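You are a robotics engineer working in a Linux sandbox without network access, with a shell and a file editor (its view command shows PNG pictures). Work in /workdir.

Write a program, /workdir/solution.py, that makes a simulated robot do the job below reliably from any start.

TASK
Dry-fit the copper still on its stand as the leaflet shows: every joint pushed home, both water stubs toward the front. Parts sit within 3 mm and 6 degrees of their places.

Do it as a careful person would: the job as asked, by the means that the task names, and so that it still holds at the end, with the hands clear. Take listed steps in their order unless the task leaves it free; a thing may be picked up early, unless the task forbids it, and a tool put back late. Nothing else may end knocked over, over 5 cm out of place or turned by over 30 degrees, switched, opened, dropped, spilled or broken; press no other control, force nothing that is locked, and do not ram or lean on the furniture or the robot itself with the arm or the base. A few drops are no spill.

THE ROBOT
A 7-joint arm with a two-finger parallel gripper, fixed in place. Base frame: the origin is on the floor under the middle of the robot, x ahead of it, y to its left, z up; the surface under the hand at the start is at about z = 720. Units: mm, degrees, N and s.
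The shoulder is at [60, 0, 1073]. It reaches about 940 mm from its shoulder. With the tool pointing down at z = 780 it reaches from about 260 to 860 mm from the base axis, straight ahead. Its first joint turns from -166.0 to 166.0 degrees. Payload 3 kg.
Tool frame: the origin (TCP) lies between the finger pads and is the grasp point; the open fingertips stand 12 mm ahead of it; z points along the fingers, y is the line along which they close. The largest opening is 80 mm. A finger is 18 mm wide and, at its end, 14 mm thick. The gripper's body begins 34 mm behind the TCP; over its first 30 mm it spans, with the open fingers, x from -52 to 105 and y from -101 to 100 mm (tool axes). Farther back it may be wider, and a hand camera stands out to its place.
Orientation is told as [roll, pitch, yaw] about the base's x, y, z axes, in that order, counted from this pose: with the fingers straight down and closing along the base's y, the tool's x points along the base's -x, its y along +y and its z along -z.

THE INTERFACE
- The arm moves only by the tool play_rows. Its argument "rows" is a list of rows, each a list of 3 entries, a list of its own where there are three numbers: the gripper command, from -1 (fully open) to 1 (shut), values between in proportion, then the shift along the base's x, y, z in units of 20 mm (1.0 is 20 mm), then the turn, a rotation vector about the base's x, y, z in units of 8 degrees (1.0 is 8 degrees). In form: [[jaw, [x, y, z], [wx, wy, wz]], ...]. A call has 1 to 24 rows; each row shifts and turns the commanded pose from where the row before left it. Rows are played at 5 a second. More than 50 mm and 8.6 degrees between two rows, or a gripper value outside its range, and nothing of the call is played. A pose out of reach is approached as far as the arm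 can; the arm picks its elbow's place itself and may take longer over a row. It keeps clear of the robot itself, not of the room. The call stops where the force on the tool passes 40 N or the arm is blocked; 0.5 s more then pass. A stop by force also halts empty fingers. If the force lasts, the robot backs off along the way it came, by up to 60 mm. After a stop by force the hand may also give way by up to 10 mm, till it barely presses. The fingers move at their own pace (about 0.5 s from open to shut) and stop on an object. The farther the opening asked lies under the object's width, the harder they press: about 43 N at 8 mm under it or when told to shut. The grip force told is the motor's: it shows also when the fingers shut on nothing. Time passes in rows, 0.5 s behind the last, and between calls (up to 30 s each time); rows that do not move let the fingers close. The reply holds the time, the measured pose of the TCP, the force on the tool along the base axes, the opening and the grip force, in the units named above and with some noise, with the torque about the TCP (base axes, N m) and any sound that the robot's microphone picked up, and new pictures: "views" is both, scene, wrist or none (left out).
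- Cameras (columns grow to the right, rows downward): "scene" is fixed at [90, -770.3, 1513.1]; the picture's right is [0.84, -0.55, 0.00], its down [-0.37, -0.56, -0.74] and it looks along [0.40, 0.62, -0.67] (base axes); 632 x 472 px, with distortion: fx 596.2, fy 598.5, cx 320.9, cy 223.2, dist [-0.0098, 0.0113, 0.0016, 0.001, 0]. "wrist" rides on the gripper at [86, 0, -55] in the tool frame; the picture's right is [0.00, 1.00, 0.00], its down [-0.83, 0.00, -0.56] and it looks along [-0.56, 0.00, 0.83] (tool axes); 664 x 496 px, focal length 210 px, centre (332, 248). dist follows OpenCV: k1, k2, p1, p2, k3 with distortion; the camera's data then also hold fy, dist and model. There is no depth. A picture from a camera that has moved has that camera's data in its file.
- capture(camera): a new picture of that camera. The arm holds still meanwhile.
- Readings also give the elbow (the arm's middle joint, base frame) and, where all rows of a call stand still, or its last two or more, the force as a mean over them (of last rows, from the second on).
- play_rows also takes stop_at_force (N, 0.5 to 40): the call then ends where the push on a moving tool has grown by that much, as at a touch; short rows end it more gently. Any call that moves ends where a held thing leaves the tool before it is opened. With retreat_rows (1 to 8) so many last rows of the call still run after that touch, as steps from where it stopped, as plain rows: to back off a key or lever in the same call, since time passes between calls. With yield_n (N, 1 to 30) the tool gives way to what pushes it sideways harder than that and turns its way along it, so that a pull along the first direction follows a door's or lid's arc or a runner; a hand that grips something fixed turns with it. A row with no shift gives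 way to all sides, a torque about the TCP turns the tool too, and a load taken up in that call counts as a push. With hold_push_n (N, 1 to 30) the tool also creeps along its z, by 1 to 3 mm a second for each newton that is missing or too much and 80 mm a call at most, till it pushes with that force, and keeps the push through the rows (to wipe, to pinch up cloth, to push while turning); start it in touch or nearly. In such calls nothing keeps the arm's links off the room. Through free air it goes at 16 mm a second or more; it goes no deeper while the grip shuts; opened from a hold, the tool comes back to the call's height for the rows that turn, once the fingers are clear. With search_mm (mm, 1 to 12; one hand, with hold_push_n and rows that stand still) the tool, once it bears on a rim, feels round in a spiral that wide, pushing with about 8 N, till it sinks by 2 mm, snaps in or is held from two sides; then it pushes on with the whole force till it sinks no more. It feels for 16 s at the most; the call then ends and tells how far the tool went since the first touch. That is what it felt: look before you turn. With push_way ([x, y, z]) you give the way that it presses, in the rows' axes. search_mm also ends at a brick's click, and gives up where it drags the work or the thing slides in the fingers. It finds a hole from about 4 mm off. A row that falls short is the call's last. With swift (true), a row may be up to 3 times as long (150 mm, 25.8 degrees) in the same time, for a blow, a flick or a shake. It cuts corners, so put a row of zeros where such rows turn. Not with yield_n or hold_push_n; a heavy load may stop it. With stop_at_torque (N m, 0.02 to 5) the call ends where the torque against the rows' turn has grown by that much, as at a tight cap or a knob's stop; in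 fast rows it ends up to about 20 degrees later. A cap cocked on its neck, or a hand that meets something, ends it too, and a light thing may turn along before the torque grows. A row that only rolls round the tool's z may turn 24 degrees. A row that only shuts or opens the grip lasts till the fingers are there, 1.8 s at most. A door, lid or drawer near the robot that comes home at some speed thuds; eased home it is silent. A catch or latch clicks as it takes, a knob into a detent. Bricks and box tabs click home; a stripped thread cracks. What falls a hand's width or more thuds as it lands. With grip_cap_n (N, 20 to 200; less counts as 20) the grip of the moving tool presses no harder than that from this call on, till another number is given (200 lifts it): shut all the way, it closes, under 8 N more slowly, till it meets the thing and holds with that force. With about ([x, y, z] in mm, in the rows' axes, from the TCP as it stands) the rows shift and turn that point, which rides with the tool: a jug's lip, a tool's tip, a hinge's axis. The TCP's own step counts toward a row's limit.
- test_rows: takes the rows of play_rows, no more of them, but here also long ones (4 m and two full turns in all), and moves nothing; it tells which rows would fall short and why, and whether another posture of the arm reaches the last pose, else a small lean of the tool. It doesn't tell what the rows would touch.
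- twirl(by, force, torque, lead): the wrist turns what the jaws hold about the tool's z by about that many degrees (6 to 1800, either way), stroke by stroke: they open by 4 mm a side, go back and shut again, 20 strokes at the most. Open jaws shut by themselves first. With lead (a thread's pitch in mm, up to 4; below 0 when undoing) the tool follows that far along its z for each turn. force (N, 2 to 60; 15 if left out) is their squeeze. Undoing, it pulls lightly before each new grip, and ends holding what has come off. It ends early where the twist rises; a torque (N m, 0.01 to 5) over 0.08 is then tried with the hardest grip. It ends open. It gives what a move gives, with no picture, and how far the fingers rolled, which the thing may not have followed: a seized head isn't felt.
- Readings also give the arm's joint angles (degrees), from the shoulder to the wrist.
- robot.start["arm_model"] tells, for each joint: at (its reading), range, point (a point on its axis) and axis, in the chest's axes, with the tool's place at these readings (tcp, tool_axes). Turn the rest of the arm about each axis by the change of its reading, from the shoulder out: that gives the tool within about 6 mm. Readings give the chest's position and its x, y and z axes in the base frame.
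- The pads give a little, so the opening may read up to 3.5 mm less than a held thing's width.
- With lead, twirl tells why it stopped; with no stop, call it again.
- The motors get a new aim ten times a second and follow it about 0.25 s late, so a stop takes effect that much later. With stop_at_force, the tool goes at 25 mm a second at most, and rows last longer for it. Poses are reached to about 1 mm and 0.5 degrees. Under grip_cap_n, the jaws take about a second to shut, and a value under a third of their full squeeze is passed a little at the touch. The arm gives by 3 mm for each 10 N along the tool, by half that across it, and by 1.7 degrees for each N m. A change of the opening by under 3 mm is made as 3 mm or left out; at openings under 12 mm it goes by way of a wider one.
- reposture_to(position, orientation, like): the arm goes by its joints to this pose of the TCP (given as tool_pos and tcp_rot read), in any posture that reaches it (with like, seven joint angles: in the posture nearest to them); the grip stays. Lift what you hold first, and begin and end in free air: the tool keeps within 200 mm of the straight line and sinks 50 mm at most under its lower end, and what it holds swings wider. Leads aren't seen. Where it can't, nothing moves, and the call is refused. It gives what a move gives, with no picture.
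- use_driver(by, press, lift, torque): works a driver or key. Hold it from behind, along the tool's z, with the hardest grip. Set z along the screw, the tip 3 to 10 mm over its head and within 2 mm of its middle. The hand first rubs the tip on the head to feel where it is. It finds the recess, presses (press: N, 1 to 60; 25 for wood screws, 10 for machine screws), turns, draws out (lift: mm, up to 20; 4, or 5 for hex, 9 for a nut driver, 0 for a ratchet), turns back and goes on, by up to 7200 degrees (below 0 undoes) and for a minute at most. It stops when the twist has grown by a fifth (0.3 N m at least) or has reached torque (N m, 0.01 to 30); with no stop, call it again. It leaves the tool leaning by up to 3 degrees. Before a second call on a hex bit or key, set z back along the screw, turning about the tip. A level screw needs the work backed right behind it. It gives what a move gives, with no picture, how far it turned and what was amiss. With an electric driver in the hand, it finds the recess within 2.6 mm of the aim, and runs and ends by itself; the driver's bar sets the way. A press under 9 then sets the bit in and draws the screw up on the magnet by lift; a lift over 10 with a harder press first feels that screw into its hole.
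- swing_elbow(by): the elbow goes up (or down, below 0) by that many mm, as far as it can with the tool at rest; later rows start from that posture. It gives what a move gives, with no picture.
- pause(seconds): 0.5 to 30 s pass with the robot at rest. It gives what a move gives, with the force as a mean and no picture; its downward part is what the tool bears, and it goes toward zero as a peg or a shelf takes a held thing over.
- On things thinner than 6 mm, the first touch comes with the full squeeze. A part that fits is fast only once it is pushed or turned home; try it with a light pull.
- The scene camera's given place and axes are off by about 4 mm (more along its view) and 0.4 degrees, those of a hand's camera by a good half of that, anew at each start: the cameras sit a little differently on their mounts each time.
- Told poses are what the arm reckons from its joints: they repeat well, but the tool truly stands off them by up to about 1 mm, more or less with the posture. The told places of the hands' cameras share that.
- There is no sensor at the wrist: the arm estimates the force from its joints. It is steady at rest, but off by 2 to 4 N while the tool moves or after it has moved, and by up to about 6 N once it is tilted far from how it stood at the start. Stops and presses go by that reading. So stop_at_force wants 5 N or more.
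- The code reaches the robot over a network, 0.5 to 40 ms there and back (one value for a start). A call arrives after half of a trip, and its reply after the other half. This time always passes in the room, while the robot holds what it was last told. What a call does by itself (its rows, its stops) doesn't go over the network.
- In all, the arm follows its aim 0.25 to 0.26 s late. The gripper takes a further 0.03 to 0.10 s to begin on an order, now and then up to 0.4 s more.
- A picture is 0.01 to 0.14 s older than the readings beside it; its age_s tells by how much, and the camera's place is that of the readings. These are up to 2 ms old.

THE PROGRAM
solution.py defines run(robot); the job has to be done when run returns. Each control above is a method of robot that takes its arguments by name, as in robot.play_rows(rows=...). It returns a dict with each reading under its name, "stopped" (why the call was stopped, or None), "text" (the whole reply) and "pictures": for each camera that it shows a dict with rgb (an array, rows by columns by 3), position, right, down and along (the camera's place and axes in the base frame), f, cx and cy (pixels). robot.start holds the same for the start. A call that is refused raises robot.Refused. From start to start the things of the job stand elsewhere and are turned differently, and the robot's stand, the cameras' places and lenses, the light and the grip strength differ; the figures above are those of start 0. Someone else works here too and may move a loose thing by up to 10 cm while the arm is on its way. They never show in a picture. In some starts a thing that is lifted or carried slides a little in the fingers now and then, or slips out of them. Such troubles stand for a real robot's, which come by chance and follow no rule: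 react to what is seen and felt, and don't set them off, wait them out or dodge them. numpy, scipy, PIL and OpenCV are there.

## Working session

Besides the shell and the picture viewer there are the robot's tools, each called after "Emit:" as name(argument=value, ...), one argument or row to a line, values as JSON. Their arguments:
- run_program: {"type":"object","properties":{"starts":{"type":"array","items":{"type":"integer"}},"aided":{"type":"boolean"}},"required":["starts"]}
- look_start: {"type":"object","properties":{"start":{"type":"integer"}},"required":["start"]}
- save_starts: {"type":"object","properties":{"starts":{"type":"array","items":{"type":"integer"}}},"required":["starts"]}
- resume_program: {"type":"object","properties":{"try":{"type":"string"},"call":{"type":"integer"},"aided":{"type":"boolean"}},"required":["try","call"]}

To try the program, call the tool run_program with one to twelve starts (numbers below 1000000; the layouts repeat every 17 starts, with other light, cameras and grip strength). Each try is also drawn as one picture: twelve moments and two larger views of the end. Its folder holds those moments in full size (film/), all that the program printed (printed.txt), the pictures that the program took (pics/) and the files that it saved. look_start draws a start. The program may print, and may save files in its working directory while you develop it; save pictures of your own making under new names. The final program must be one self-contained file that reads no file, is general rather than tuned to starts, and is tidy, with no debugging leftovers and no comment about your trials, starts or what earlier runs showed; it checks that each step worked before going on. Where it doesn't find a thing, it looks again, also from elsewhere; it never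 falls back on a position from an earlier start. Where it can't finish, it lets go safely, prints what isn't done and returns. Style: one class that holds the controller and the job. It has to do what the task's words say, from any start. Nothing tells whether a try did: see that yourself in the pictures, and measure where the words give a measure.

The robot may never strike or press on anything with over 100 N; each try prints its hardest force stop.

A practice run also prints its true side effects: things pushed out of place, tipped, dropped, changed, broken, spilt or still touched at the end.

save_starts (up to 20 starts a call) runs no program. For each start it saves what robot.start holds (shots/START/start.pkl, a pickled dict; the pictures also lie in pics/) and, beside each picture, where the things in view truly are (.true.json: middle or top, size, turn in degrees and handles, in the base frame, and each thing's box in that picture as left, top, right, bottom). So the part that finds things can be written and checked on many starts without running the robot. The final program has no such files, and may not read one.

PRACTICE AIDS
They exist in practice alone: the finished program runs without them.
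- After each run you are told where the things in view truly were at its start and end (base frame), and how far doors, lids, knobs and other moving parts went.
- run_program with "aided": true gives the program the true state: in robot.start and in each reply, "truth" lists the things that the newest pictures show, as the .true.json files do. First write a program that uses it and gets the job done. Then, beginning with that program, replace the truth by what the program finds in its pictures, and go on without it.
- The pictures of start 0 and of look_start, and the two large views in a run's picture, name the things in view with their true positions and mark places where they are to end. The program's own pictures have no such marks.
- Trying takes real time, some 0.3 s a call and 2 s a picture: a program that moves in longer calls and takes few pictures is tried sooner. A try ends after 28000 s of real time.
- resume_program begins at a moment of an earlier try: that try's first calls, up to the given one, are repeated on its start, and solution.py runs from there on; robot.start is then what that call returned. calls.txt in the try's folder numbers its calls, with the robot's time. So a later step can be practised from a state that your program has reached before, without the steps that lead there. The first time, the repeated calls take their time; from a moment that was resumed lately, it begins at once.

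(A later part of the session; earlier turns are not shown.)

Emit:
run_program(
  starts=[228,229,230,231,232,233,234,235,236,237,238,239],
)

```text
start 228: the program ran to its end; ended at 1234 s after 1128 calls; force stops 0; side effects: none; picture: runs/041_start228/film.png
truly, at the start (base frame, mm): riveted copper boiler middle [238.0, 792.0, 772.0], turned 79.0 degrees; vapour cone middle [109.0, 654.0, 760.0], turned -32.0 degrees; still collar middle [385.0, 626.0, 745.0], turned -45.0 degrees; still cap middle [318.0, 559.0, 745.0], turned -45.0 degrees; column tube middle [638.0, 522.0, 740.0], turned -45.0 degrees; column reducer middle [255.0, 495.0, 766.0], turned -45.0 degrees; copper stub middle [717.0, 163.0, 755.0], turned -79.0 degrees; long condenser pipe middle [753.0, 272.0, 869.0], turned -45.0 degrees; jacket tee middle [638.0, 267.0, 761.0], turned -45.0 degrees; water jacket middle [806.0, 219.0, 792.0], turned -45.0 degrees; jacket tee middle [761.0, 202.0, 761.0], turned 45.0 degrees; copper stub middle [590.0, 187.0, 748.0], turned -45.0 degrees; copper stub middle [640.0, 138.0, 748.0], turned -45.0 degrees; swan neck middle [431.0, 233.0, 749.0], turned 135.0 degrees; still kit board middle [467.0, 403.0, 751.0], turned -45.0 degrees; still stand middle [491.0, 428.0, 772.0], turned -45.0 degrees
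truly, at the end (base frame, mm): riveted copper boiler middle [453.0, 467.0, 784.0], turned -46.0 degrees; vapour cone middle [453.0, 467.0, 848.0], turned 87.0 degrees; still collar middle [453.0, 467.0, 878.0], turned 29.0 degrees; still cap middle [453.0, 467.0, 893.0], turned 29.0 degrees; column tube middle [453.0, 467.0, 932.0], turned -79.0 degrees; column reducer middle [452.0, 467.0, 978.0], turned 134.0 degrees; long condenser pipe middle [559.0, 361.0, 909.0], turned -45.0 degrees; jacket tee middle [554.0, 356.0, 841.0], turned -135.0 degrees; water jacket middle [559.0, 361.0, 911.0], turned -60.0 degrees; jacket tee middle [554.0, 356.0, 981.0], turned -135.0 degrees; copper stub middle [532.0, 334.0, 839.0], turned -43.0 degrees; copper stub middle [532.0, 334.0, 980.0], turned -37.0 degrees; swan neck middle [506.0, 414.0, 1050.0], turned 135.0 degrees
The still is dry-fitted.

start 229: the program ran to its end; ended at 1116 s after 1104 calls; force stops 0; side effects: none; picture: runs/041_start229/film.png
truly, at the start (base frame, mm): riveted copper boiler middle [555.0, 372.0, 774.0], turned -73.0 degrees; vapour cone middle [341.0, 428.0, 757.0], turned -54.0 degrees; still collar middle [565.0, 220.0, 745.0], turned -90.0 degrees; still cap middle [470.0, 220.0, 745.0], turned -90.0 degrees; column tube middle [336.0, -197.0, 772.0], turned 66.0 degrees; column reducer middle [380.0, 220.0, 766.0], turned -90.0 degrees; copper stub middle [480.0, -352.0, 755.0], turned -178.0 degrees; long condenser pipe middle [575.0, -290.0, 869.0], turned -90.0 degrees; jacket tee middle [490.0, -212.0, 761.0], turned -90.0 degrees; water jacket middle [575.0, -365.0, 792.0], turned -90.0 degrees; jacket tee middle [646.0, -248.0, 749.0], turned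 -63.0 degrees; copper stub middle [400.0, -235.0, 748.0], turned -90.0 degrees; copper stub middle [400.0, -305.0, 748.0], turned -90.0 degrees; swan neck middle [325.0, 86.0, 744.0], turned -113.0 degrees
truly, at the end (base frame, mm): riveted copper boiler middle [500.0, 60.0, 784.0], turned -91.0 degrees; vapour cone middle [500.0, 60.0, 848.0], turned -9.0 degrees; still collar middle [501.0, 60.0, 878.0], turned -1.0 degrees; still cap middle [500.0, 60.0, 893.0], turned 164.0 degrees; column tube middle [500.0, 60.0, 932.0], turned -175.0 degrees; column reducer middle [501.0, 60.0, 978.0], turned -76.0 degrees; copper stub middle [500.0, 60.0, 1023.0], turned -30.0 degrees; long condenser pipe middle [500.0, -90.0, 909.0], turned -60.0 degrees; jacket tee middle [493.0, -90.0, 841.0], turned -180.0 degrees; water jacket middle [500.0, -90.0, 911.0], turned -46.0 degrees; jacket tee middle [493.0, -90.0, 981.0], turned 180.0 degrees; copper stub middle [462.0, -90.0, 839.0], turned -81.0 degrees; copper stub middle [462.0, -90.0, 979.0], turned -81.0 degrees; swan neck middle [501.0, -15.0, 1050.0], turned 90.0 degrees
The still is dry-fitted.

start 230: the program ran to its end; ended at 1299 s after 889 calls; force stops 0; side effects: none; picture: runs/041_start230/film.png
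truly, at the start (base frame, mm): riveted copper boiler middle [131.0, 820.0, 774.0], turned -56.0 degrees; vapour cone middle [-44.0, 663.0, 758.0], turned -22.0 degrees; still collar middle [244.0, 697.0, 745.0], turned -45.0 degrees; still cap middle [177.0, 629.0, 745.0], turned -45.0 degrees; column tube middle [403.0, 305.0, 772.0], turned -43.0 degrees; column reducer middle [113.0, 566.0, 766.0], turned -45.0 degrees; copper stub middle [614.0, 221.0, 755.0], turned -60.0 degrees; long condenser pipe middle [612.0, 343.0, 869.0], turned -45.0 degrees; jacket tee middle [496.0, 338.0, 761.0], turned -45.0 degrees; water jacket middle [665.0, 290.0, 792.0], turned -45.0 degrees; jacket tee middle [716.0, 227.0, 749.0], turned 48.0 degrees; copper stub middle [449.0, 258.0, 748.0], turned -45.0 degrees; copper stub middle [499.0, 209.0, 748.0], turned -45.0 degrees; swan neck middle [168.0, 441.0, 749.0], turned 122.0 degrees; still stand middle [350.0, 499.0, 772.0], turned -45.0 degrees; still kit board middle [325.0, 474.0, 751.0], turned -45.0 degrees
truly, at the end (base frame, mm): riveted copper boiler middle [312.0, 538.0, 784.0], turned -44.0 degrees; vapour cone middle [312.0, 539.0, 848.0], turned 54.0 degrees; still collar middle [312.0, 539.0, 878.0], turned 30.0 degrees; still cap middle [311.0, 539.0, 893.0], turned 25.0 degrees; column tube middle [311.0, 539.0, 932.0], turned 122.0 degrees; column reducer middle [311.0, 539.0, 978.0], turned 85.0 degrees; copper stub middle [311.0, 539.0, 1023.0], turned 75.0 degrees; long condenser pipe middle [417.0, 432.0, 909.0], turned 15.0 degrees; jacket tee middle [412.0, 427.0, 841.0], turned -135.0 degrees; water jacket middle [417.0, 432.0, 911.0], turned 27.0 degrees; jacket tee middle [412.0, 427.0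, 981.0], turned -136.0 degrees; copper stub middle [390.0, 405.0, 840.0], turned -43.0 degrees; copper stub middle [390.0, 405.0, 979.0], turned -36.0 degrees; swan neck middle [364.0, 486.0, 1050.0], turned 135.0 degrees
The still is dry-fitted.

start 231: the program ran to its end; ended at 1446 s after 1012 calls; force stops 0; side effects: none; picture: runs/041_start231/film.png
truly, at the start (base frame, mm): riveted copper boiler middle [181.0, 700.0, 774.0], turned -25.0 degrees; vapour cone middle [19.0, 532.0, 761.0], turned -174.0 degrees; still collar middle [279.0, 590.0, 745.0], turned -45.0 degrees; still cap middle [212.0, 523.0, 745.0], turned -45.0 degrees; column tube middle [547.0, 296.0, 772.0], turned 76.0 degrees; column reducer middle [148.0, 460.0, 766.0], turned -45.0 degrees; copper stub middle [584.0, 117.0, 755.0], turned -44.0 degrees; long condenser pipe middle [647.0, 237.0, 869.0], turned -45.0 degrees; jacket tee middle [532.0, 232.0, 761.0], turned -45.0 degrees; water jacket middle [700.0, 184.0, 792.0], turned -45.0 degrees; jacket tee middle [688.0, 308.0, 749.0], turned -57.0 degrees; copper stub middle [484.0, 152.0, 748.0], turned -45.0 degrees; copper stub middle [534.0, 103.0, 748.0], turned -45.0 degrees; swan neck middle [308.0, 215.0, 749.0], turned -38.0 degrees; still kit board middle [361.0, 368.0, 751.0], turned -45.0 degrees; still stand middle [385.0, 392.0, 772.0], turned -45.0 degrees
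truly, at the end (base frame, mm): riveted copper boiler middle [347.0, 431.0, 784.0], turned -45.0 degrees; vapour cone middle [347.0, 431.0, 848.0], turned 96.0 degrees; still collar middle [347.0, 432.0, 878.0], turned -75.0 degrees; still cap middle [347.0, 432.0, 893.0], turned 15.0 degrees; column tube middle [347.0, 432.0, 932.0], turned -29.0 degrees; column reducer middle [346.0, 432.0, 978.0], turned -121.0 degrees; long condenser pipe middle [453.0, 325.0, 909.0], turned -51.0 degrees; jacket tee middle [448.0, 321.0, 841.0], turned -135.0 degrees; water jacket middle [453.0, 325.0, 911.0], turned -30.0 degrees; jacket tee middle [448.0, 321.0, 981.0], turned -136.0 degrees; copper stub middle [426.0, 299.0, 839.0], turned -42.0 degrees; copper stub middle [425.0, 299.0, 979.0], turned 134.0 degrees; swan neck middle [399.0, 378.0, 1050.0], turned -45.0 degrees
The still is dry-fitted.

start 232: the program ran to its end; ended at 978 s after 672 calls; force stops 0; side effects: none; picture: runs/041_start232/film.png
truly, at the start (base frame, mm): riveted copper boiler middle [182.0, 661.0, 774.0], turned 85.0 degrees; vapour cone middle [74.0, 516.0, 761.0], turned -25.0 degrees; still collar middle [315.0, 555.0, 745.0], turned -45.0 degrees; still cap middle [247.0, 488.0, 745.0], turned -45.0 degrees; column tube middle [622.0, 255.0, 772.0], turned -45.0 degrees; column reducer middle [184.0, 424.0, 766.0], turned -45.0 degrees; copper stub middle [635.0, 76.0, 755.0], turned 32.0 degrees; long condenser pipe middle [682.0, 202.0, 869.0], turned -45.0 degrees; jacket tee middle [567.0, 197.0, 761.0], turned -45.0 degrees; water jacket middle [735.0, 148.0, 792.0], turned -45.0 degrees; jacket tee middle [490.0, 37.0, 761.0], turned -140.0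 degrees; copper stub middle [520.0, 117.0, 748.0], turned -45.0 degrees; copper stub middle [569.0, 67.0, 748.0], turned -45.0 degrees; swan neck middle [272.0, 296.0, 749.0], turned 164.0 degrees; still kit board middle [396.0, 332.0, 751.0], turned -45.0 degrees; still stand middle [421.0, 357.0, 772.0], turned -45.0 degrees
truly, at the end (base frame, mm): riveted copper boiler middle [382.0, 397.0, 784.0], turned -45.0 degrees; vapour cone middle [381.0, 396.0, 848.0], turned -25.0 degrees; still collar middle [382.0, 396.0, 878.0], turned 1.0 degrees; still cap middle [382.0, 396.0, 893.0], turned -15.0 degrees; column tube middle [383.0, 396.0, 932.0], turned -60.0 degrees; column reducer middle [382.0, 396.0, 978.0], turned -15.0 degrees; copper stub middle [382.0, 396.0, 1023.0], turned 91.0 degrees; long condenser pipe middle [488.0, 290.0, 909.0], turned -90.0 degrees; jacket tee middle [483.0, 285.0, 841.0], turned -135.0 degrees; water jacket middle [488.0, 290.0, 911.0], turned 15.0 degrees; jacket tee middle [483.0, 285.0, 981.0], turned -134.0 degrees; copper stub middle [461.0, 263.0, 838.0], turned -42.0 degrees; copper stub middle [461.0, 262.0, 980.0], turned -37.0 degrees; swan neck middle [435.0, 343.0, 1050.0], turned -45.0 degrees
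The still is dry-fitted.

start 233: the program ran to its end; ended at 1096 s after 753 calls; force stops 0; side effects: none; picture: runs/041_start233/film.png
truly, at the start (base frame, mm): riveted copper boiler middle [572.0, 501.0, 771.0], turned -84.0 degrees; vapour cone middle [350.0, 446.0, 759.0], turned 14.0 degrees; still collar middle [565.0, 270.0, 745.0], turned -90.0 degrees; still cap middle [470.0, 270.0, 745.0], turned -90.0 degrees; column tube middle [594.0, -128.0, 772.0], turned 169.0 degrees; column reducer middle [336.0, 258.0, 766.0], turned 116.0 degrees; copper stub middle [453.0, -293.0, 755.0], turned -173.0 degrees; long condenser pipe middle [575.0, -240.0, 869.0], turned -90.0 degrees; jacket tee middle [490.0, -162.0, 761.0], turned -90.0 degrees; water jacket middle [575.0, -315.0, 792.0], turned -90.0 degrees; jacket tee middle [335.0, -171.0, 761.0], turned 63.0 degrees; copper stub middle [400.0, -185.0, 748.0], turned -90.0 degrees; copper stub middle [400.0, -255.0, 748.0], turned -90.0 degrees; swan neck middle [310.0, 28.0, 744.0], turned 98.0 degrees; still stand middle [500.0, 55.0, 772.0], turned -90.0 degrees; still kit board middle [465.0, 55.0, 751.0], turned -90.0 degrees
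truly, at the end (base frame, mm): riveted copper boiler middle [500.0, 111.0, 784.0], turned -91.0 degrees; vapour cone middle [500.0, 110.0, 848.0], turned 89.0 degrees; still collar middle [500.0, 111.0, 878.0], turned 44.0 degrees; still cap middle [500.0, 111.0, 893.0], turned 32.0 degrees; column tube middle [500.0, 111.0, 932.0], turned 18.0 degrees; column reducer middle [500.0, 110.0, 978.0], turned -139.0 degrees; copper stub middle [500.0, 110.0, 1023.0], turned -145.0 degrees; long condenser pipe middle [500.0, -40.0, 909.0], turned 103.0 degrees; jacket tee middle [493.0, -40.0, 841.0], turned -180.0 degrees; water jacket middle [500.0, -40.0, 911.0], turned -105.0 degrees; jacket tee middle [493.0, -40.0, 981.0], turned -179.0 degrees; copper stub middle [462.0, -40.0, 839.0], turned 98.0 degrees; copper stub middle [462.0, -40.0, 980.0], turned -81.0 degrees; swan neck middle [500.0, 36.0, 1050.0], turned 90.0 degrees
The still is dry-fitted.

start 234: the program ran to its end; ended at 1036 s after 838 calls; force stops 0; side effects: none; picture: runs/041_start234/film.png
truly, at the start (base frame, mm): riveted copper boiler middle [202.0, 839.0, 774.0], turned 41.0 degrees; vapour cone middle [20.0, 662.0, 757.0], turned 147.0 degrees; still collar middle [315.0, 696.0, 745.0], turned -45.0 degrees; still cap middle [247.0, 629.0, 745.0], turned -45.0 degrees; column tube middle [671.0, 501.0, 740.0], turned 137.0 degrees; column reducer middle [153.0, 595.0, 766.0], turned -128.0 degrees; copper stub middle [652.0, 201.0, 755.0], turned -68.0 degrees; long condenser pipe middle [682.0, 343.0, 869.0], turned -45.0 degrees; jacket tee middle [567.0, 338.0, 761.0], turned -45.0 degrees; water jacket middle [735.0, 290.0, 792.0], turned -45.0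 degrees; jacket tee middle [489.0, 192.0, 761.0], turned -141.0 degrees; copper stub middle [520.0, 258.0, 748.0], turned -45.0 degrees; copper stub middle [569.0, 209.0, 748.0], turned -45.0 degrees; swan neck middle [298.0, 440.0, 749.0], turned -67.0 degrees; still kit board middle [396.0, 474.0, 751.0], turned -45.0 degrees; still stand middle [421.0, 499.0, 772.0], turned -45.0 degrees
truly, at the end (base frame, mm): riveted copper boiler middle [382.0, 538.0, 784.0], turned -44.0 degrees; vapour cone middle [383.0, 539.0, 848.0], turned -137.0 degrees; still collar middle [383.0, 539.0, 878.0], turned 91.0 degrees; still cap middle [382.0, 539.0, 893.0], turned -14.0 degrees; column tube middle [382.0, 539.0, 932.0], turned 163.0 degrees; column reducer middle [382.0, 539.0, 978.0], turned -141.0 degrees; long condenser pipe middle [488.0, 432.0, 909.0], turned -60.0 degrees; jacket tee middle [483.0, 427.0, 841.0], turned -135.0 degrees; water jacket middle [487.0, 431.0, 911.0], turned -45.0 degrees; jacket tee middle [483.0, 427.0, 981.0], turned -134.0 degrees; copper stub middle [461.0, 404.0, 838.0], turned 144.0 degrees; copper stub middle [461.0, 405.0, 980.0], turned -36.0 degrees; swan neck middle [434.0, 486.0, 1050.0], turned -45.0 degrees
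The still is dry-fitted.

start 235: the program ran to its end; ended at 1303 s after 928 calls; force stops 0; side effects: none; picture: runs/041_start235/film.png
truly, at the start (base frame, mm): riveted copper boiler middle [293.0, 726.0, 774.0], turned 142.0 degrees; vapour cone middle [141.0, 613.0, 760.0], turned -173.0 degrees; still collar middle [421.0, 590.0, 745.0], turned -45.0 degrees; still cap middle [354.0, 523.0, 745.0], turned -45.0 degrees; column tube middle [717.0, 462.0, 742.0], turned 142.0 degrees; column reducer middle [310.0, 587.0, 766.0], turned 157.0 degrees; copper stub middle [766.0, 100.0, 755.0], turned -31.0 degrees; long condenser pipe middle [788.0, 237.0, 869.0], turned -45.0 degrees; jacket tee middle [673.0, 232.0, 761.0], turned -45.0 degrees; water jacket middle [841.0, 184.0, 792.0], turned -45.0 degrees; jacket tee middle [771.0, 309.0, 761.0], turned 94.0 degrees; copper stub middle [626.0, 152.0, 748.0], turned -45.0 degrees; copper stub middle [675.0, 103.0, 748.0], turned -45.0 degrees; swan neck middle [487.0, 165.0, 744.0], turned 155.0 degrees; still kit board middle [502.0, 368.0, 751.0], turned -45.0 degrees; still stand middle [527.0, 392.0, 772.0], turned -45.0 degrees
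truly, at the end (base frame, mm): riveted copper boiler middle [488.0, 432.0, 784.0], turned -45.0 degrees; vapour cone middle [488.0, 432.0, 848.0], turned -56.0 degrees; still collar middle [488.0, 432.0, 878.0], turned 90.0 degrees; still cap middle [488.0, 432.0, 893.0], turned 104.0 degrees; column tube middle [488.0, 432.0, 932.0], turned 165.0 degrees; column reducer middle [488.0, 431.0, 978.0], turned 157.0 degrees; copper stub middle [488.0, 432.0, 1023.0], turned -31.0 degrees; long condenser pipe middle [594.0, 325.0, 909.0], turned -90.0 degrees; jacket tee middle [589.0, 321.0, 841.0], turned -135.0 degrees; water jacket middle [594.0, 325.0, 911.0], turned -45.0 degrees; jacket tee middle [589.0, 320.0, 981.0], turned -134.0 degrees; copper stub middle [567.0, 299.0, 838.0], turned -42.0 degrees; copper stub middle [567.0, 298.0, 980.0], turned -37.0 degrees; swan neck middle [541.0, 378.0, 1050.0], turned 135.0 degrees
The still is dry-fitted.

start 236: the program ran to its end; ended at 1605 s after 1178 calls; force stops 0; side effects: none; picture: runs/041_start236/film.png
truly, at the start (base frame, mm): riveted copper boiler middle [286.0, 658.0, 774.0], turned -18.0 degrees; vapour cone middle [75.0, 555.0, 756.0], turned -100.0 degrees; still collar middle [385.0, 555.0, 745.0], turned -45.0 degrees; still cap middle [318.0, 488.0, 745.0], turned -45.0 degrees; column tube middle [380.0, 279.0, 772.0], turned 141.0 degrees; column reducer middle [184.0, 441.0, 766.0], turned -69.0 degrees; copper stub middle [728.0, 100.0, 755.0], turned -55.0 degrees; long condenser pipe middle [753.0, 202.0, 869.0], turned -45.0 degrees; jacket tee middle [638.0, 197.0, 761.0], turned -45.0 degrees; water jacket middle [806.0, 148.0, 792.0], turned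 -45.0 degrees; jacket tee middle [864.0, 64.0, 732.0], turned 43.0 degrees; copper stub middle [590.0, 117.0, 748.0], turned -45.0 degrees; copper stub middle [640.0, 67.0, 748.0], turned -45.0 degrees; swan neck middle [471.0, 180.0, 749.0], turned 162.0 degrees; still stand middle [491.0, 357.0, 772.0], turned -45.0 degrees; still kit board middle [467.0, 332.0, 751.0], turned -45.0 degrees
truly, at the end (base frame, mm): riveted copper boiler middle [453.0, 397.0, 784.0], turned -45.0 degrees; vapour cone middle [453.0, 396.0, 848.0], turned 122.0 degrees; still collar middle [453.0, 396.0, 878.0], turned 150.0 degrees; still cap middle [453.0, 396.0, 893.0], turned 75.0 degrees; column tube middle [453.0, 397.0, 932.0], turned 156.0 degrees; column reducer middle [453.0, 397.0, 978.0], turned 143.0 degrees; long condenser pipe middle [559.0, 291.0, 909.0], turned -15.0 degrees; jacket tee middle [554.0, 285.0, 841.0], turned -135.0 degrees; water jacket middle [560.0, 291.0, 911.0], turned -61.0 degrees; jacket tee middle [556.0, 287.0, 981.0], turned -134.0 degrees; copper stub middle [532.0, 263.0, 839.0], turned -43.0 degrees; copper stub middle [534.0, 265.0, 980.0], turned -36.0 degrees; swan neck middle [507.0, 344.0, 1050.0], turned -44.0 degrees
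The still is dry-fitted.

start 237: the program ran to its end; ended at 1239 s after 830 calls; force stops 0; side effects: none; picture: runs/041_start237/film.png
truly, at the start (base frame, mm): riveted copper boiler middle [120.0, 683.0, 774.0], turned -45.0 degrees; vapour cone middle [-12.0, 609.0, 758.0], turned -52.0 degrees; still collar middle [279.0, 590.0, 745.0], turned -45.0 degrees; still cap middle [212.0, 523.0, 745.0], turned -45.0 degrees; column tube middle [380.0, 170.0, 772.0], turned 60.0 degrees; column reducer middle [148.0, 460.0, 766.0], turned -45.0 degrees; copper stub middle [628.0, 106.0, 755.0], turned 102.0 degrees; long condenser pipe middle [647.0, 237.0, 869.0], turned -45.0 degrees; jacket tee middle [532.0, 232.0, 761.0], turned -45.0 degrees; water jacket middle [700.0, 184.0, 792.0], turned -45.0 degrees; jacket tee middle [568.0, 47.0, 761.0], turned -123.0 degrees; copper stub middle [484.0, 152.0, 748.0], turned -45.0 degrees; copper stub middle [534.0, 103.0, 748.0], turned -45.0 degrees; swan neck middle [238.0, 361.0, 749.0], turned -62.0 degrees
truly, at the end (base frame, mm): riveted copper boiler middle [346.0, 432.0, 784.0], turned -46.0 degrees; vapour cone middle [346.0, 431.0, 848.0], turned -9.0 degrees; still collar middle [346.0, 432.0, 878.0], turned -1.0 degrees; still cap middle [346.0, 432.0, 893.0], turned 89.0 degrees; column tube middle [347.0, 432.0, 932.0], turned -76.0 degrees; column reducer middle [347.0, 432.0, 978.0], turned 159.0 degrees; copper stub middle [347.0, 432.0, 1023.0], turned 111.0 degrees; long condenser pipe middle [452.0, 325.0, 909.0], turned -165.0 degrees; jacket tee middle [448.0, 321.0, 841.0], turned -135.0 degrees; water jacket middle [453.0, 325.0, 911.0], turned -30.0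 degrees; jacket tee middle [448.0, 321.0, 981.0], turned -137.0 degrees; copper stub middle [425.0, 298.0, 838.0], turned -42.0 degrees; copper stub middle [425.0, 300.0, 980.0], turned -38.0 degrees; swan neck middle [400.0, 379.0, 1050.0], turned -45.0 degrees
The still is dry-fitted.

start 238: the program ran to its end; ended at 1028 s after 827 calls; force stops 0; side effects: none; picture: runs/041_start238/film.png
truly, at the start (base frame, mm): riveted copper boiler middle [579.0, 306.0, 774.0], turned 149.0 degrees; vapour cone middle [339.0, 268.0, 761.0], turned 165.0 degrees; still collar middle [565.0, 120.0, 745.0], turned -90.0 degrees; still cap middle [470.0, 120.0, 745.0], turned -90.0 degrees; column tube middle [344.0, -240.0, 772.0], turned -65.0 degrees; column reducer middle [380.0, 120.0, 766.0], turned -90.0 degrees; copper stub middle [491.0, -435.0, 755.0], turned -170.0 degrees; long condenser pipe middle [575.0, -390.0, 869.0], turned -90.0 degrees; jacket tee middle [490.0, -312.0, 761.0], turned -90.0 degrees; water jacket middle [575.0, -465.0, 792.0], turned -90.0 degrees; jacket tee middle [589.0, -544.0, 749.0], turned -28.0 degrees; copper stub middle [400.0, -335.0, 748.0], turned -90.0 degrees; copper stub middle [400.0, -405.0, 748.0], turned -90.0 degrees; swan neck middle [359.0, -20.0, 749.0], turned 75.0 degrees; still leaflet middle [775.0, 164.0, 853.0], turned -90.0 degrees; still stand middle [500.0, -95.0, 772.0], turned -90.0 degrees
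truly, at the end (base frame, mm): riveted copper boiler middle [500.0, -39.0, 784.0], turned -91.0 degrees; vapour cone middle [500.0, -40.0, 848.0], turned -15.0 degrees; still collar middle [500.0, -40.0, 878.0], turned 75.0 degrees; still cap middle [500.0, -40.0, 893.0], turned -16.0 degrees; column tube middle [501.0, -40.0, 932.0], turned 115.0 degrees; column reducer middle [500.0, -40.0, 978.0], turned -89.0 degrees; copper stub middle [500.0, -40.0, 1023.0], turned -3.0 degrees; long condenser pipe middle [500.0, -190.0, 909.0], turned 133.0 degrees; jacket tee middle [493.0, -190.0, 841.0], turned -180.0 degrees; water jacket middle [500.0, -190.0, 911.0], turned -60.0 degrees; jacket tee middle [493.0, -190.0, 981.0], turned -180.0 degrees; copper stub middle [462.0, -190.0, 839.0], turned -87.0 degrees; copper stub middle [462.0, -190.0, 979.0], turned -80.0 degrees; swan neck middle [500.0, -115.0, 1050.0], turned -90.0 degrees
The still is dry-fitted.

start 239: the program ran to its end; ended at 1151 s after 784 calls; force stops 1, the hardest at 40 N; side effects: none; picture: runs/041_start239/film.png
truly, at the start (base frame, mm): riveted copper boiler middle [209.0, 760.0, 774.0], turned 1.0 degrees; vapour cone middle [83.0, 623.0, 761.0], turned -80.0 degrees; still collar middle [315.0, 626.0, 745.0], turned -45.0 degrees; still cap middle [247.0, 559.0, 745.0], turned -45.0 degrees; column tube middle [428.0, 183.0, 772.0], turned -81.0 degrees; column reducer middle [184.0, 495.0, 766.0], turned -45.0 degrees; copper stub middle [679.0, 163.0, 755.0], turned -45.0 degrees; long condenser pipe middle [682.0, 272.0, 869.0], turned -45.0 degrees; jacket tee middle [567.0, 267.0, 761.0], turned -45.0 degrees; water jacket middle [735.0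, 219.0, 792.0], turned -45.0 degrees; jacket tee middle [621.0, 81.0, 761.0], turned -112.0 degrees; copper stub middle [520.0, 187.0, 748.0], turned -45.0 degrees; copper stub middle [569.0, 138.0, 748.0], turned -45.0 degrees; swan neck middle [255.0, 366.0, 749.0], turned 132.0 degrees; still stand middle [421.0, 428.0, 772.0], turned -45.0 degrees; still kit board middle [396.0, 403.0, 751.0], turned -45.0 degrees
truly, at the end (base frame, mm): riveted copper boiler middle [383.0, 467.0, 784.0], turned -46.0 degrees; vapour cone middle [383.0, 468.0, 848.0], turned -31.0 degrees; still collar middle [383.0, 467.0, 878.0], turned 62.0 degrees; still cap middle [383.0, 467.0, 893.0], turned -46.0 degrees; column tube middle [383.0, 467.0, 932.0], turned 157.0 degrees; column reducer middle [382.0, 467.0, 978.0], turned -1.0 degrees; copper stub middle [383.0, 467.0, 1023.0], turned 89.0 degrees; long condenser pipe middle [488.0, 361.0, 909.0], turned -135.0 degrees; jacket tee middle [483.0, 356.0, 841.0], turned -135.0 degrees; water jacket middle [488.0, 360.0, 911.0], turned 15.0 degrees; jacket tee middle [483.0, 356.0, 981.0], turned -135.0 degrees; copper stub middle [461.0, 334.0, 838.0], turned -42.0 degrees; copper stub middle [461.0, 334.0, 980.0], turned -36.0 degrees; swan neck middle [435.0, 414.0, 1050.0], turned 135.0 degrees
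The still is dry-fitted.
```

```bash
cd /workdir; cmp solution.py dev/final_041.py && echo same; ls runs | grep 041; for s in 228 229 230 231 232 233 234 235 236 237 238 239; do echo "== $s"; cat runs/041_start$s/printed.txt | tail -20; done
```

```text
same
041_start228
041_start229
041_start230
041_start231
041_start232
041_start233
041_start234
041_start235
041_start236
041_start237
041_start238
041_start239
== 228
The still is dry-fitted.
== 229
The still is dry-fitted.
== 230
The still is dry-fitted.
== 231
The still is dry-fitted.
== 232
The still is dry-fitted.
== 233
The still is dry-fitted.
== 234
The still is dry-fitted.
== 235
The still is dry-fitted.
== 236
The still is dry-fitted.
== 237
The still is dry-fitted.
== 238
The still is dry-fitted.
== 239
The still is dry-fitted.
```

View /workdir/runs/041_start239/film.png

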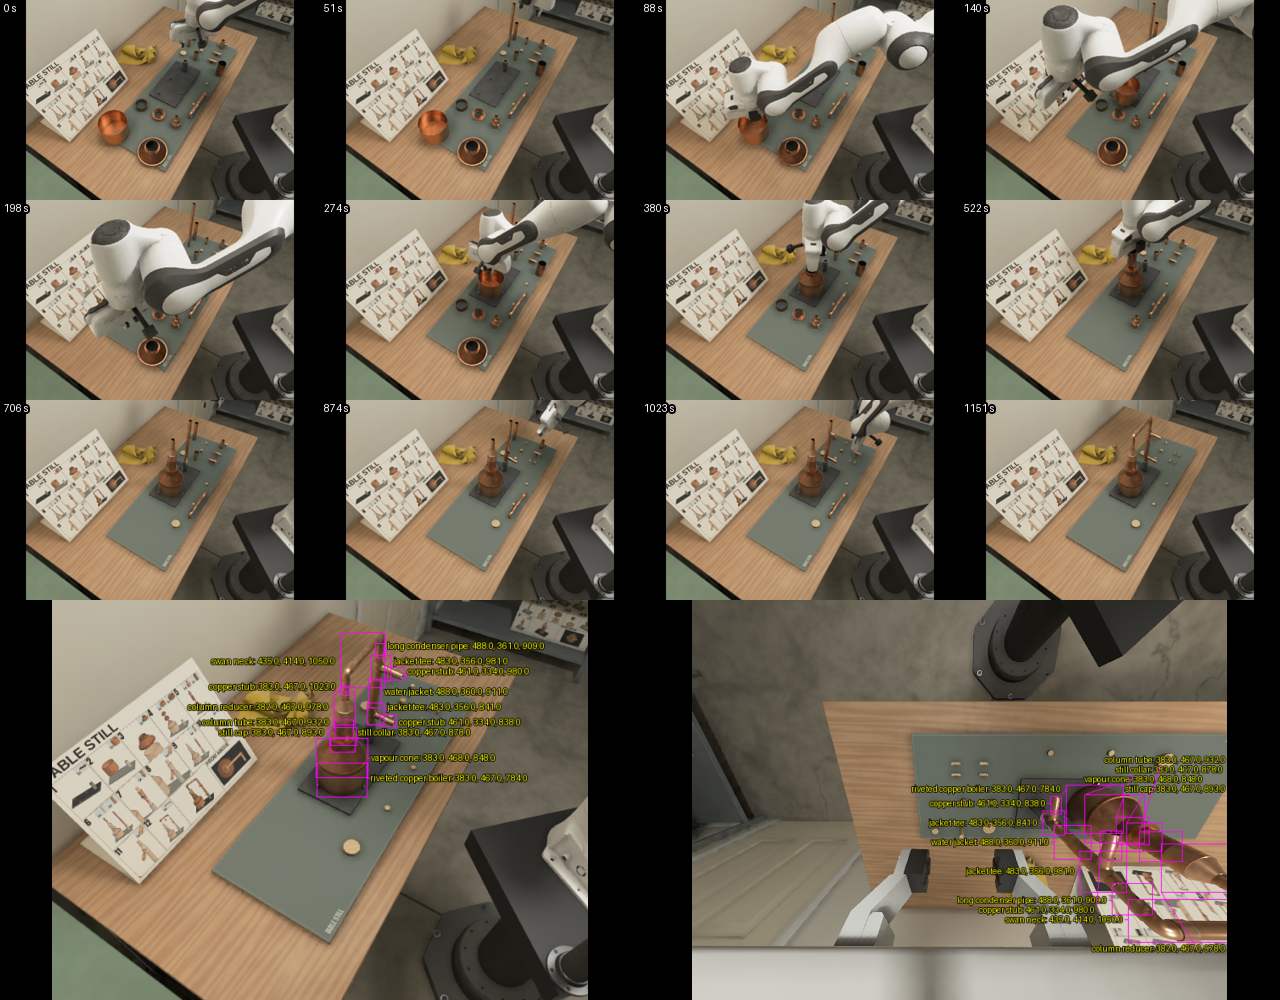

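View /workdir/runs/041_start236/film.png

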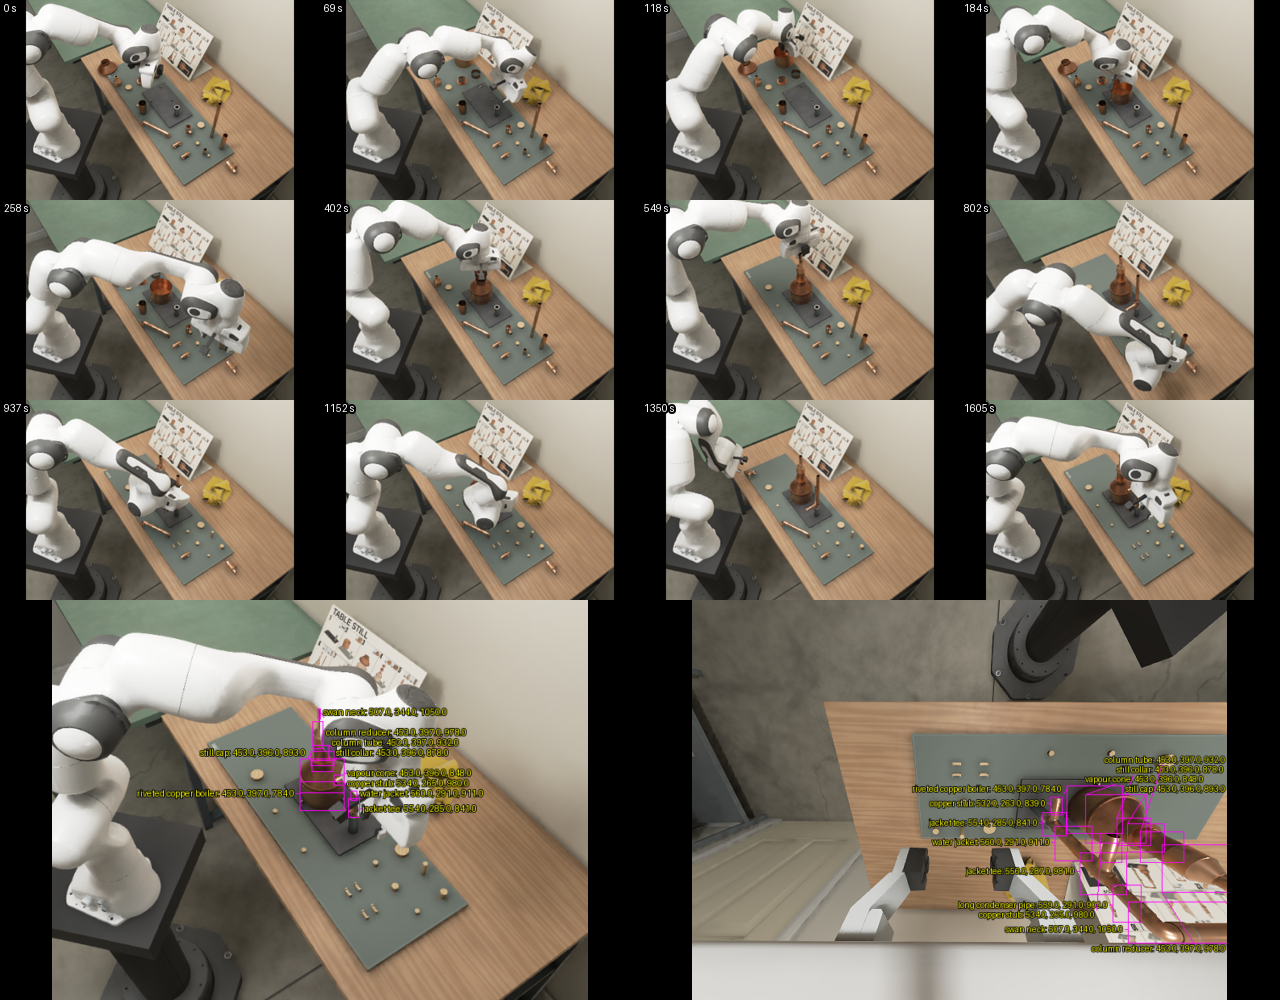

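```bash
cd /workdir; ls runs/041_start239; head -20 runs/041_start239/calls.txt | cut -c1-260; wc -l runs/041_start*/calls.txt; grep -n -i -E "stop|thud|left|slip" runs/041_start239/calls.txt | cut -c1-220 | head -40
```

```text
calls.txt
film
film.png
pics
printed.txt
solution.py
1 1.4 s play_rows
2 7.0 s play_rows
3 7.7 s play_rows
4 7.8 s capture
5 9.8 s play_rows
6 10.5 s play_rows
7 10.5 s capture
8 12.5 s play_rows
9 13.2 s play_rows
10 13.3 s capture
11 15.3 s play_rows
12 16.0 s play_rows
13 16.0 s capture
14 18.0 s reposture_to
15 18.7 s play_rows
16 18.7 s capture
17 20.3 s play_rows
18 21.0 s play_rows
19 21.1 s capture
20 22.9 s play_rows
  1128 runs/041_start228/calls.txt
  1104 runs/041_start229/calls.txt
   889 runs/041_start230/calls.txt
  1012 runs/041_start231/calls.txt
   672 runs/041_start232/calls.txt
   753 runs/041_start233/calls.txt
   838 runs/041_start234/calls.txt
   928 runs/041_start235/calls.txt
  1178 runs/041_start236/calls.txt
   828 runs/041_start237/calls.txt
   826 runs/041_start238/calls.txt
   784 runs/041_start239/calls.txt
 10940 total
```

```bash
cd /workdir; cat dev/pics.py; grep -n "    def " solution.py | head -200
```

```text
# pics.py RUN FIRST LAST [step]: contact sheet of the pictures that a clean run took (by capture call numbers)
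import sys; sys.path.insert(0,'/workdir/dev')
from util import *
def captures(run):
    d=glob.glob(f'/workdir/runs/{run}*')[0]
    calls=[int(l.split()[0]) for l in open(d+'/calls.txt') if 'capture' in l]
    files=sorted(glob.glob(d+'/pics/*.png'),key=lambda f:int(f.split('/')[-1].split('_')[0]))
    files=[f for f in files if not f.split('/')[-1].startswith('000')]
    return list(zip(calls[::-1],files[::-1]))[::-1]
if __name__=='__main__':
    ims=[]
    for c,f in captures(sys.argv[1]):
        if int(sys.argv[2])<=c<=int(sys.argv[3]):
            im=cv2.resize(cv2.imread(f)[:430,:,::-1],None,fx=.5,fy=.5,interpolation=cv2.INTER_AREA).copy(); cv2.putText(im,str(c),(4,16),0,.6,(255,255,0),2); ims.append(im)
    sheet(ims[::int(sys.argv[4]) if len(sys.argv)>4 else 1],5)
def clean_view(b,f,opening=80):
    j=json.load(open(f[:-4]+'.json')); pic=dict(j,rgb=cv2.imread(f)[...,::-1].copy())
    R=np.c_[j['right'],j['down'],j['along']]@CAMERA_MOUNT[:3,:3].T
    return b.view(pic,dict(tool_pos=np.array(j['position'])-R@CAMERA_MOUNT[:3,3],width=opening))
283:    def __init__(self, robot):
307:    def link_frames(self, joints):
322:    def tool_at(self, joints):
325:    def in_reach(self, pose):
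328:    def solve(self, joints, pose, rounds=6, relax=0.0):
354:    def postures(self, pose):
371:    def awkwardness(self, joints):
375:    def follow(self, joints, poses):
386:    def line(*corners, spacing=20):
397:    def obstacles(self, without=()):
405:    def headroom(self, points):
414:    def box_distance(points, boxes):
419:    def finger_boxes(opening, shut_to=None):
424:    def gap(self, pose, boxes, cloud, floor=True):
435:    def arm_balls(self, postures):
440:    def apart(self, a, b):
444:    def arm_gap(self, postures, cloud):
450:    def all_gap(self, joints, cloud):
460:    def is_free(self, poses, margin, cloud):
469:    def leg(a, b):
473:    def detours(self, start, goal):
479:        def raised(joints, up, aside, way):
492:    def toll(self, stops):
500:    def route(self, goal, cloud):
506:        def is_clear(a, b, margin):
514:        def options():
531:    def pose_of(position, angles):
537:    def told(pose):
545:    def tool(self):
549:    def joints(self):
552:    def play(self, poses, rest=0, **options):
570:    def is_holding(self):
573:    def aim_after_stop(self, batch):
580:    def paced(self, poses, pace):
591:    def glide(self, *poses, pace=25, rest=0):
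596:    def settle(self, pose, within=0.6):
607:    def edge_away(self):
609:        def room(pose):
618:    def travel(self, goal):
633:    def trace(self, leg, cloud):
657:    def reposture(self, joints, poses):
670:    def set_fingers(self, opening):
676:    def view(self, picture, reading):
688:    def carried(self):
692:    def snap(self):
698:    def project(self, view, points):
707:    def behind_boxes(points, eye, boxes, grow):
714:    def behind_hand(self, view, points):
721:    def behind(self, body, pose, points, eye):
744:    def outline(self, body, pose, eye, spacing):
751:        def add(frame, points, tangents, outward, polarity):
755:        def add_line(frame, a, b, outward):
785:    def edges(self, body, pose, view, reach, others):
822:    def match(found, expected, blur):
828:    def fit(self, body, pose, views, spread, frame=None, blurs=(3, 1.6, 0.9, 0.6), others=(), prior=None,
864:    def viewpoints(self, point, distance, azimuth, slant, off_axis=(25, 10, 40)):
879:    def look_from(self, poses, margin=25):
892:    def look_across(self, points):
897:        def handicap(pose):
915:    def top_view(picture, level, grid):
931:    def spot_kit(self, pictures, level=732, cell=8):
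942:        def mean_in(layer, local, box, inner, outer):
962:    def find_kit(self, look_round):
975:    def overview(self, swing=0):
982:    def calibrate(self, views):
989:    def stand(self):
996:    def support(spots):
1003:    def colour_maps(self, views):
1036:    def peg_mask(self, view):
1046:    def glints(view, wood):
1052:    def carve(self, views):
1066:    def likeness(copper, kind, pose, places):
1077:    def candidates(self, copper, kind, count):
1106:    def scenery(self, without=None):
1111:    def fit_resting(self, kind, pose, views, others, blurs=(2.2, 1.4, 0.9, 0.6)):
1127:    def steadied(self, kind, pose):
1140:    def fit_leaning(self, kind, pose, views, others, to_beat):
1156:    def best_turned(self, kind, pose, views, others, fit, within=45):
1158:        def evidence(result):
1174:    def sightings(self, kind, pose, views, others):
1178:    def best_guess(self, copper, kind, views, fallen):
1180:        def guess(likeness, pose, quality):
1186:        def refined(part):
1203:    def find_parts(self, views, kinds, fallen=False):
1208:        def strike_out(part):
1226:    def note_clutter(self, cloth, paper):
1240:    def rolled_up(pose):
1245:    def spins(kind, pose):
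1251:    def holds(kind, axes, makeshift=False):
1267:    def crowding(self, poses, opening, cloud):
1277:    def way(self, corners, hold, cloud):
1287:    def work_out(self, way, cloud):
1304:    def clears_part(self, kind, grip, hold):
1311:    def ways_to_pick(self, kind, pose, hold, spins, cloud):
1321:    def ways_to_place(self, seat, hold, spins, cloud):
1328:    def best_pair(self, picks, places, surcharge, limit, cloud):
1330:        def cost(a, b):
1344:    def plan(self, part, seats, makeshift=False):
1353:        def surcharge(spin):
1369:    def plan_nudge(self, part, goal):
1386:    def plan_shove(self, part):
1410:    def free_seats(self, part, rest, above=0):
1429:    def surface(part):
1433:    def top(part):
1437:    def fit_placed(self, part, pose, views, askew=False):
1455:    def measure(self, part, views):
1459:        def fit(start):
1471:    def find_seam(self, boiler, views):
1491:    def is_gone(self, part, views, within=380):
1505:    def fit_in_hand(self, pose, views, spread, blurs=(2, 1.2, 0.8, 0.6), frame=np.eye(4)):
1513:    def follow_slide(self, views, least=1.0):
1520:        def search(spread, falls, spins):
1536:    def follow_roll(self, views, suspected):
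1550:    def probe(self, *poses, force, pace=0.8):
1554:    def has_room(self, poses, opening, cloud):
1561:    def grip(self, part, plan):
1596:    def pick(self, part, plan):
1605:    def let_go(self):
1612:    def swing(self, goal, lift=1.5):
1620:    def twist(self, part, degrees):
1630:    def shove(self, part):
1644:    def set_down(self, rests):
1667:    def height(self, tool, out):
1671:    def line_up(self, index, spin, attempt):
1688:    def enter(self, tool, out, gate, hops, guess=np.zeros(3), pivot=None):
1708:    def push_home(self, tool, out):
1717:    def start_lowering(self, seat, tool, attempt):
1725:    def finish_lowering(self, seat, tool):
1739:    def give(self, seat):
1743:    def start_plugging(self, seat, tool, attempt):
1750:    def finish_plugging(self, seat, tool):
1764:    def dipped(self, seat, tool):
1768:    def start_bridging(self, seat, tool, attempt):
1790:    def method(self, index):
1798:    def carry(self, plan):
1809:    def place(self, index, plan):
1826:    def reseat(self, index):
1841:    def survey(self):
1859:    def calibrate_closely(self, views):
1873:    def missing(self):
1876:    def look_round(self, point, distance, slant):
1881:    def follow_stand(self, views):
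1891:    def is_lost(self, index, part, views):
1896:    def take_stock(self, views=None):
1919:    def seat(self, index):
1938:    def mouth(seat):
1944:    def choose(self, seat):
1946:        def misfit(part):
1956:    def rests(seat):
1961:    def bring(self, index):
1981:    def inspect(self, index, part, views):
2001:    def is_home(self, index):
2009:    def verify(self, index, views):
2027:    def do_step(self, index):
2037:    def check_still(self):
2051:    def recover(self, index):
2073:    def look_on_seat(self, index, part):
2084:    def next_step(self):
2087:    def build(self):
2111:    def leave(self, index):
```

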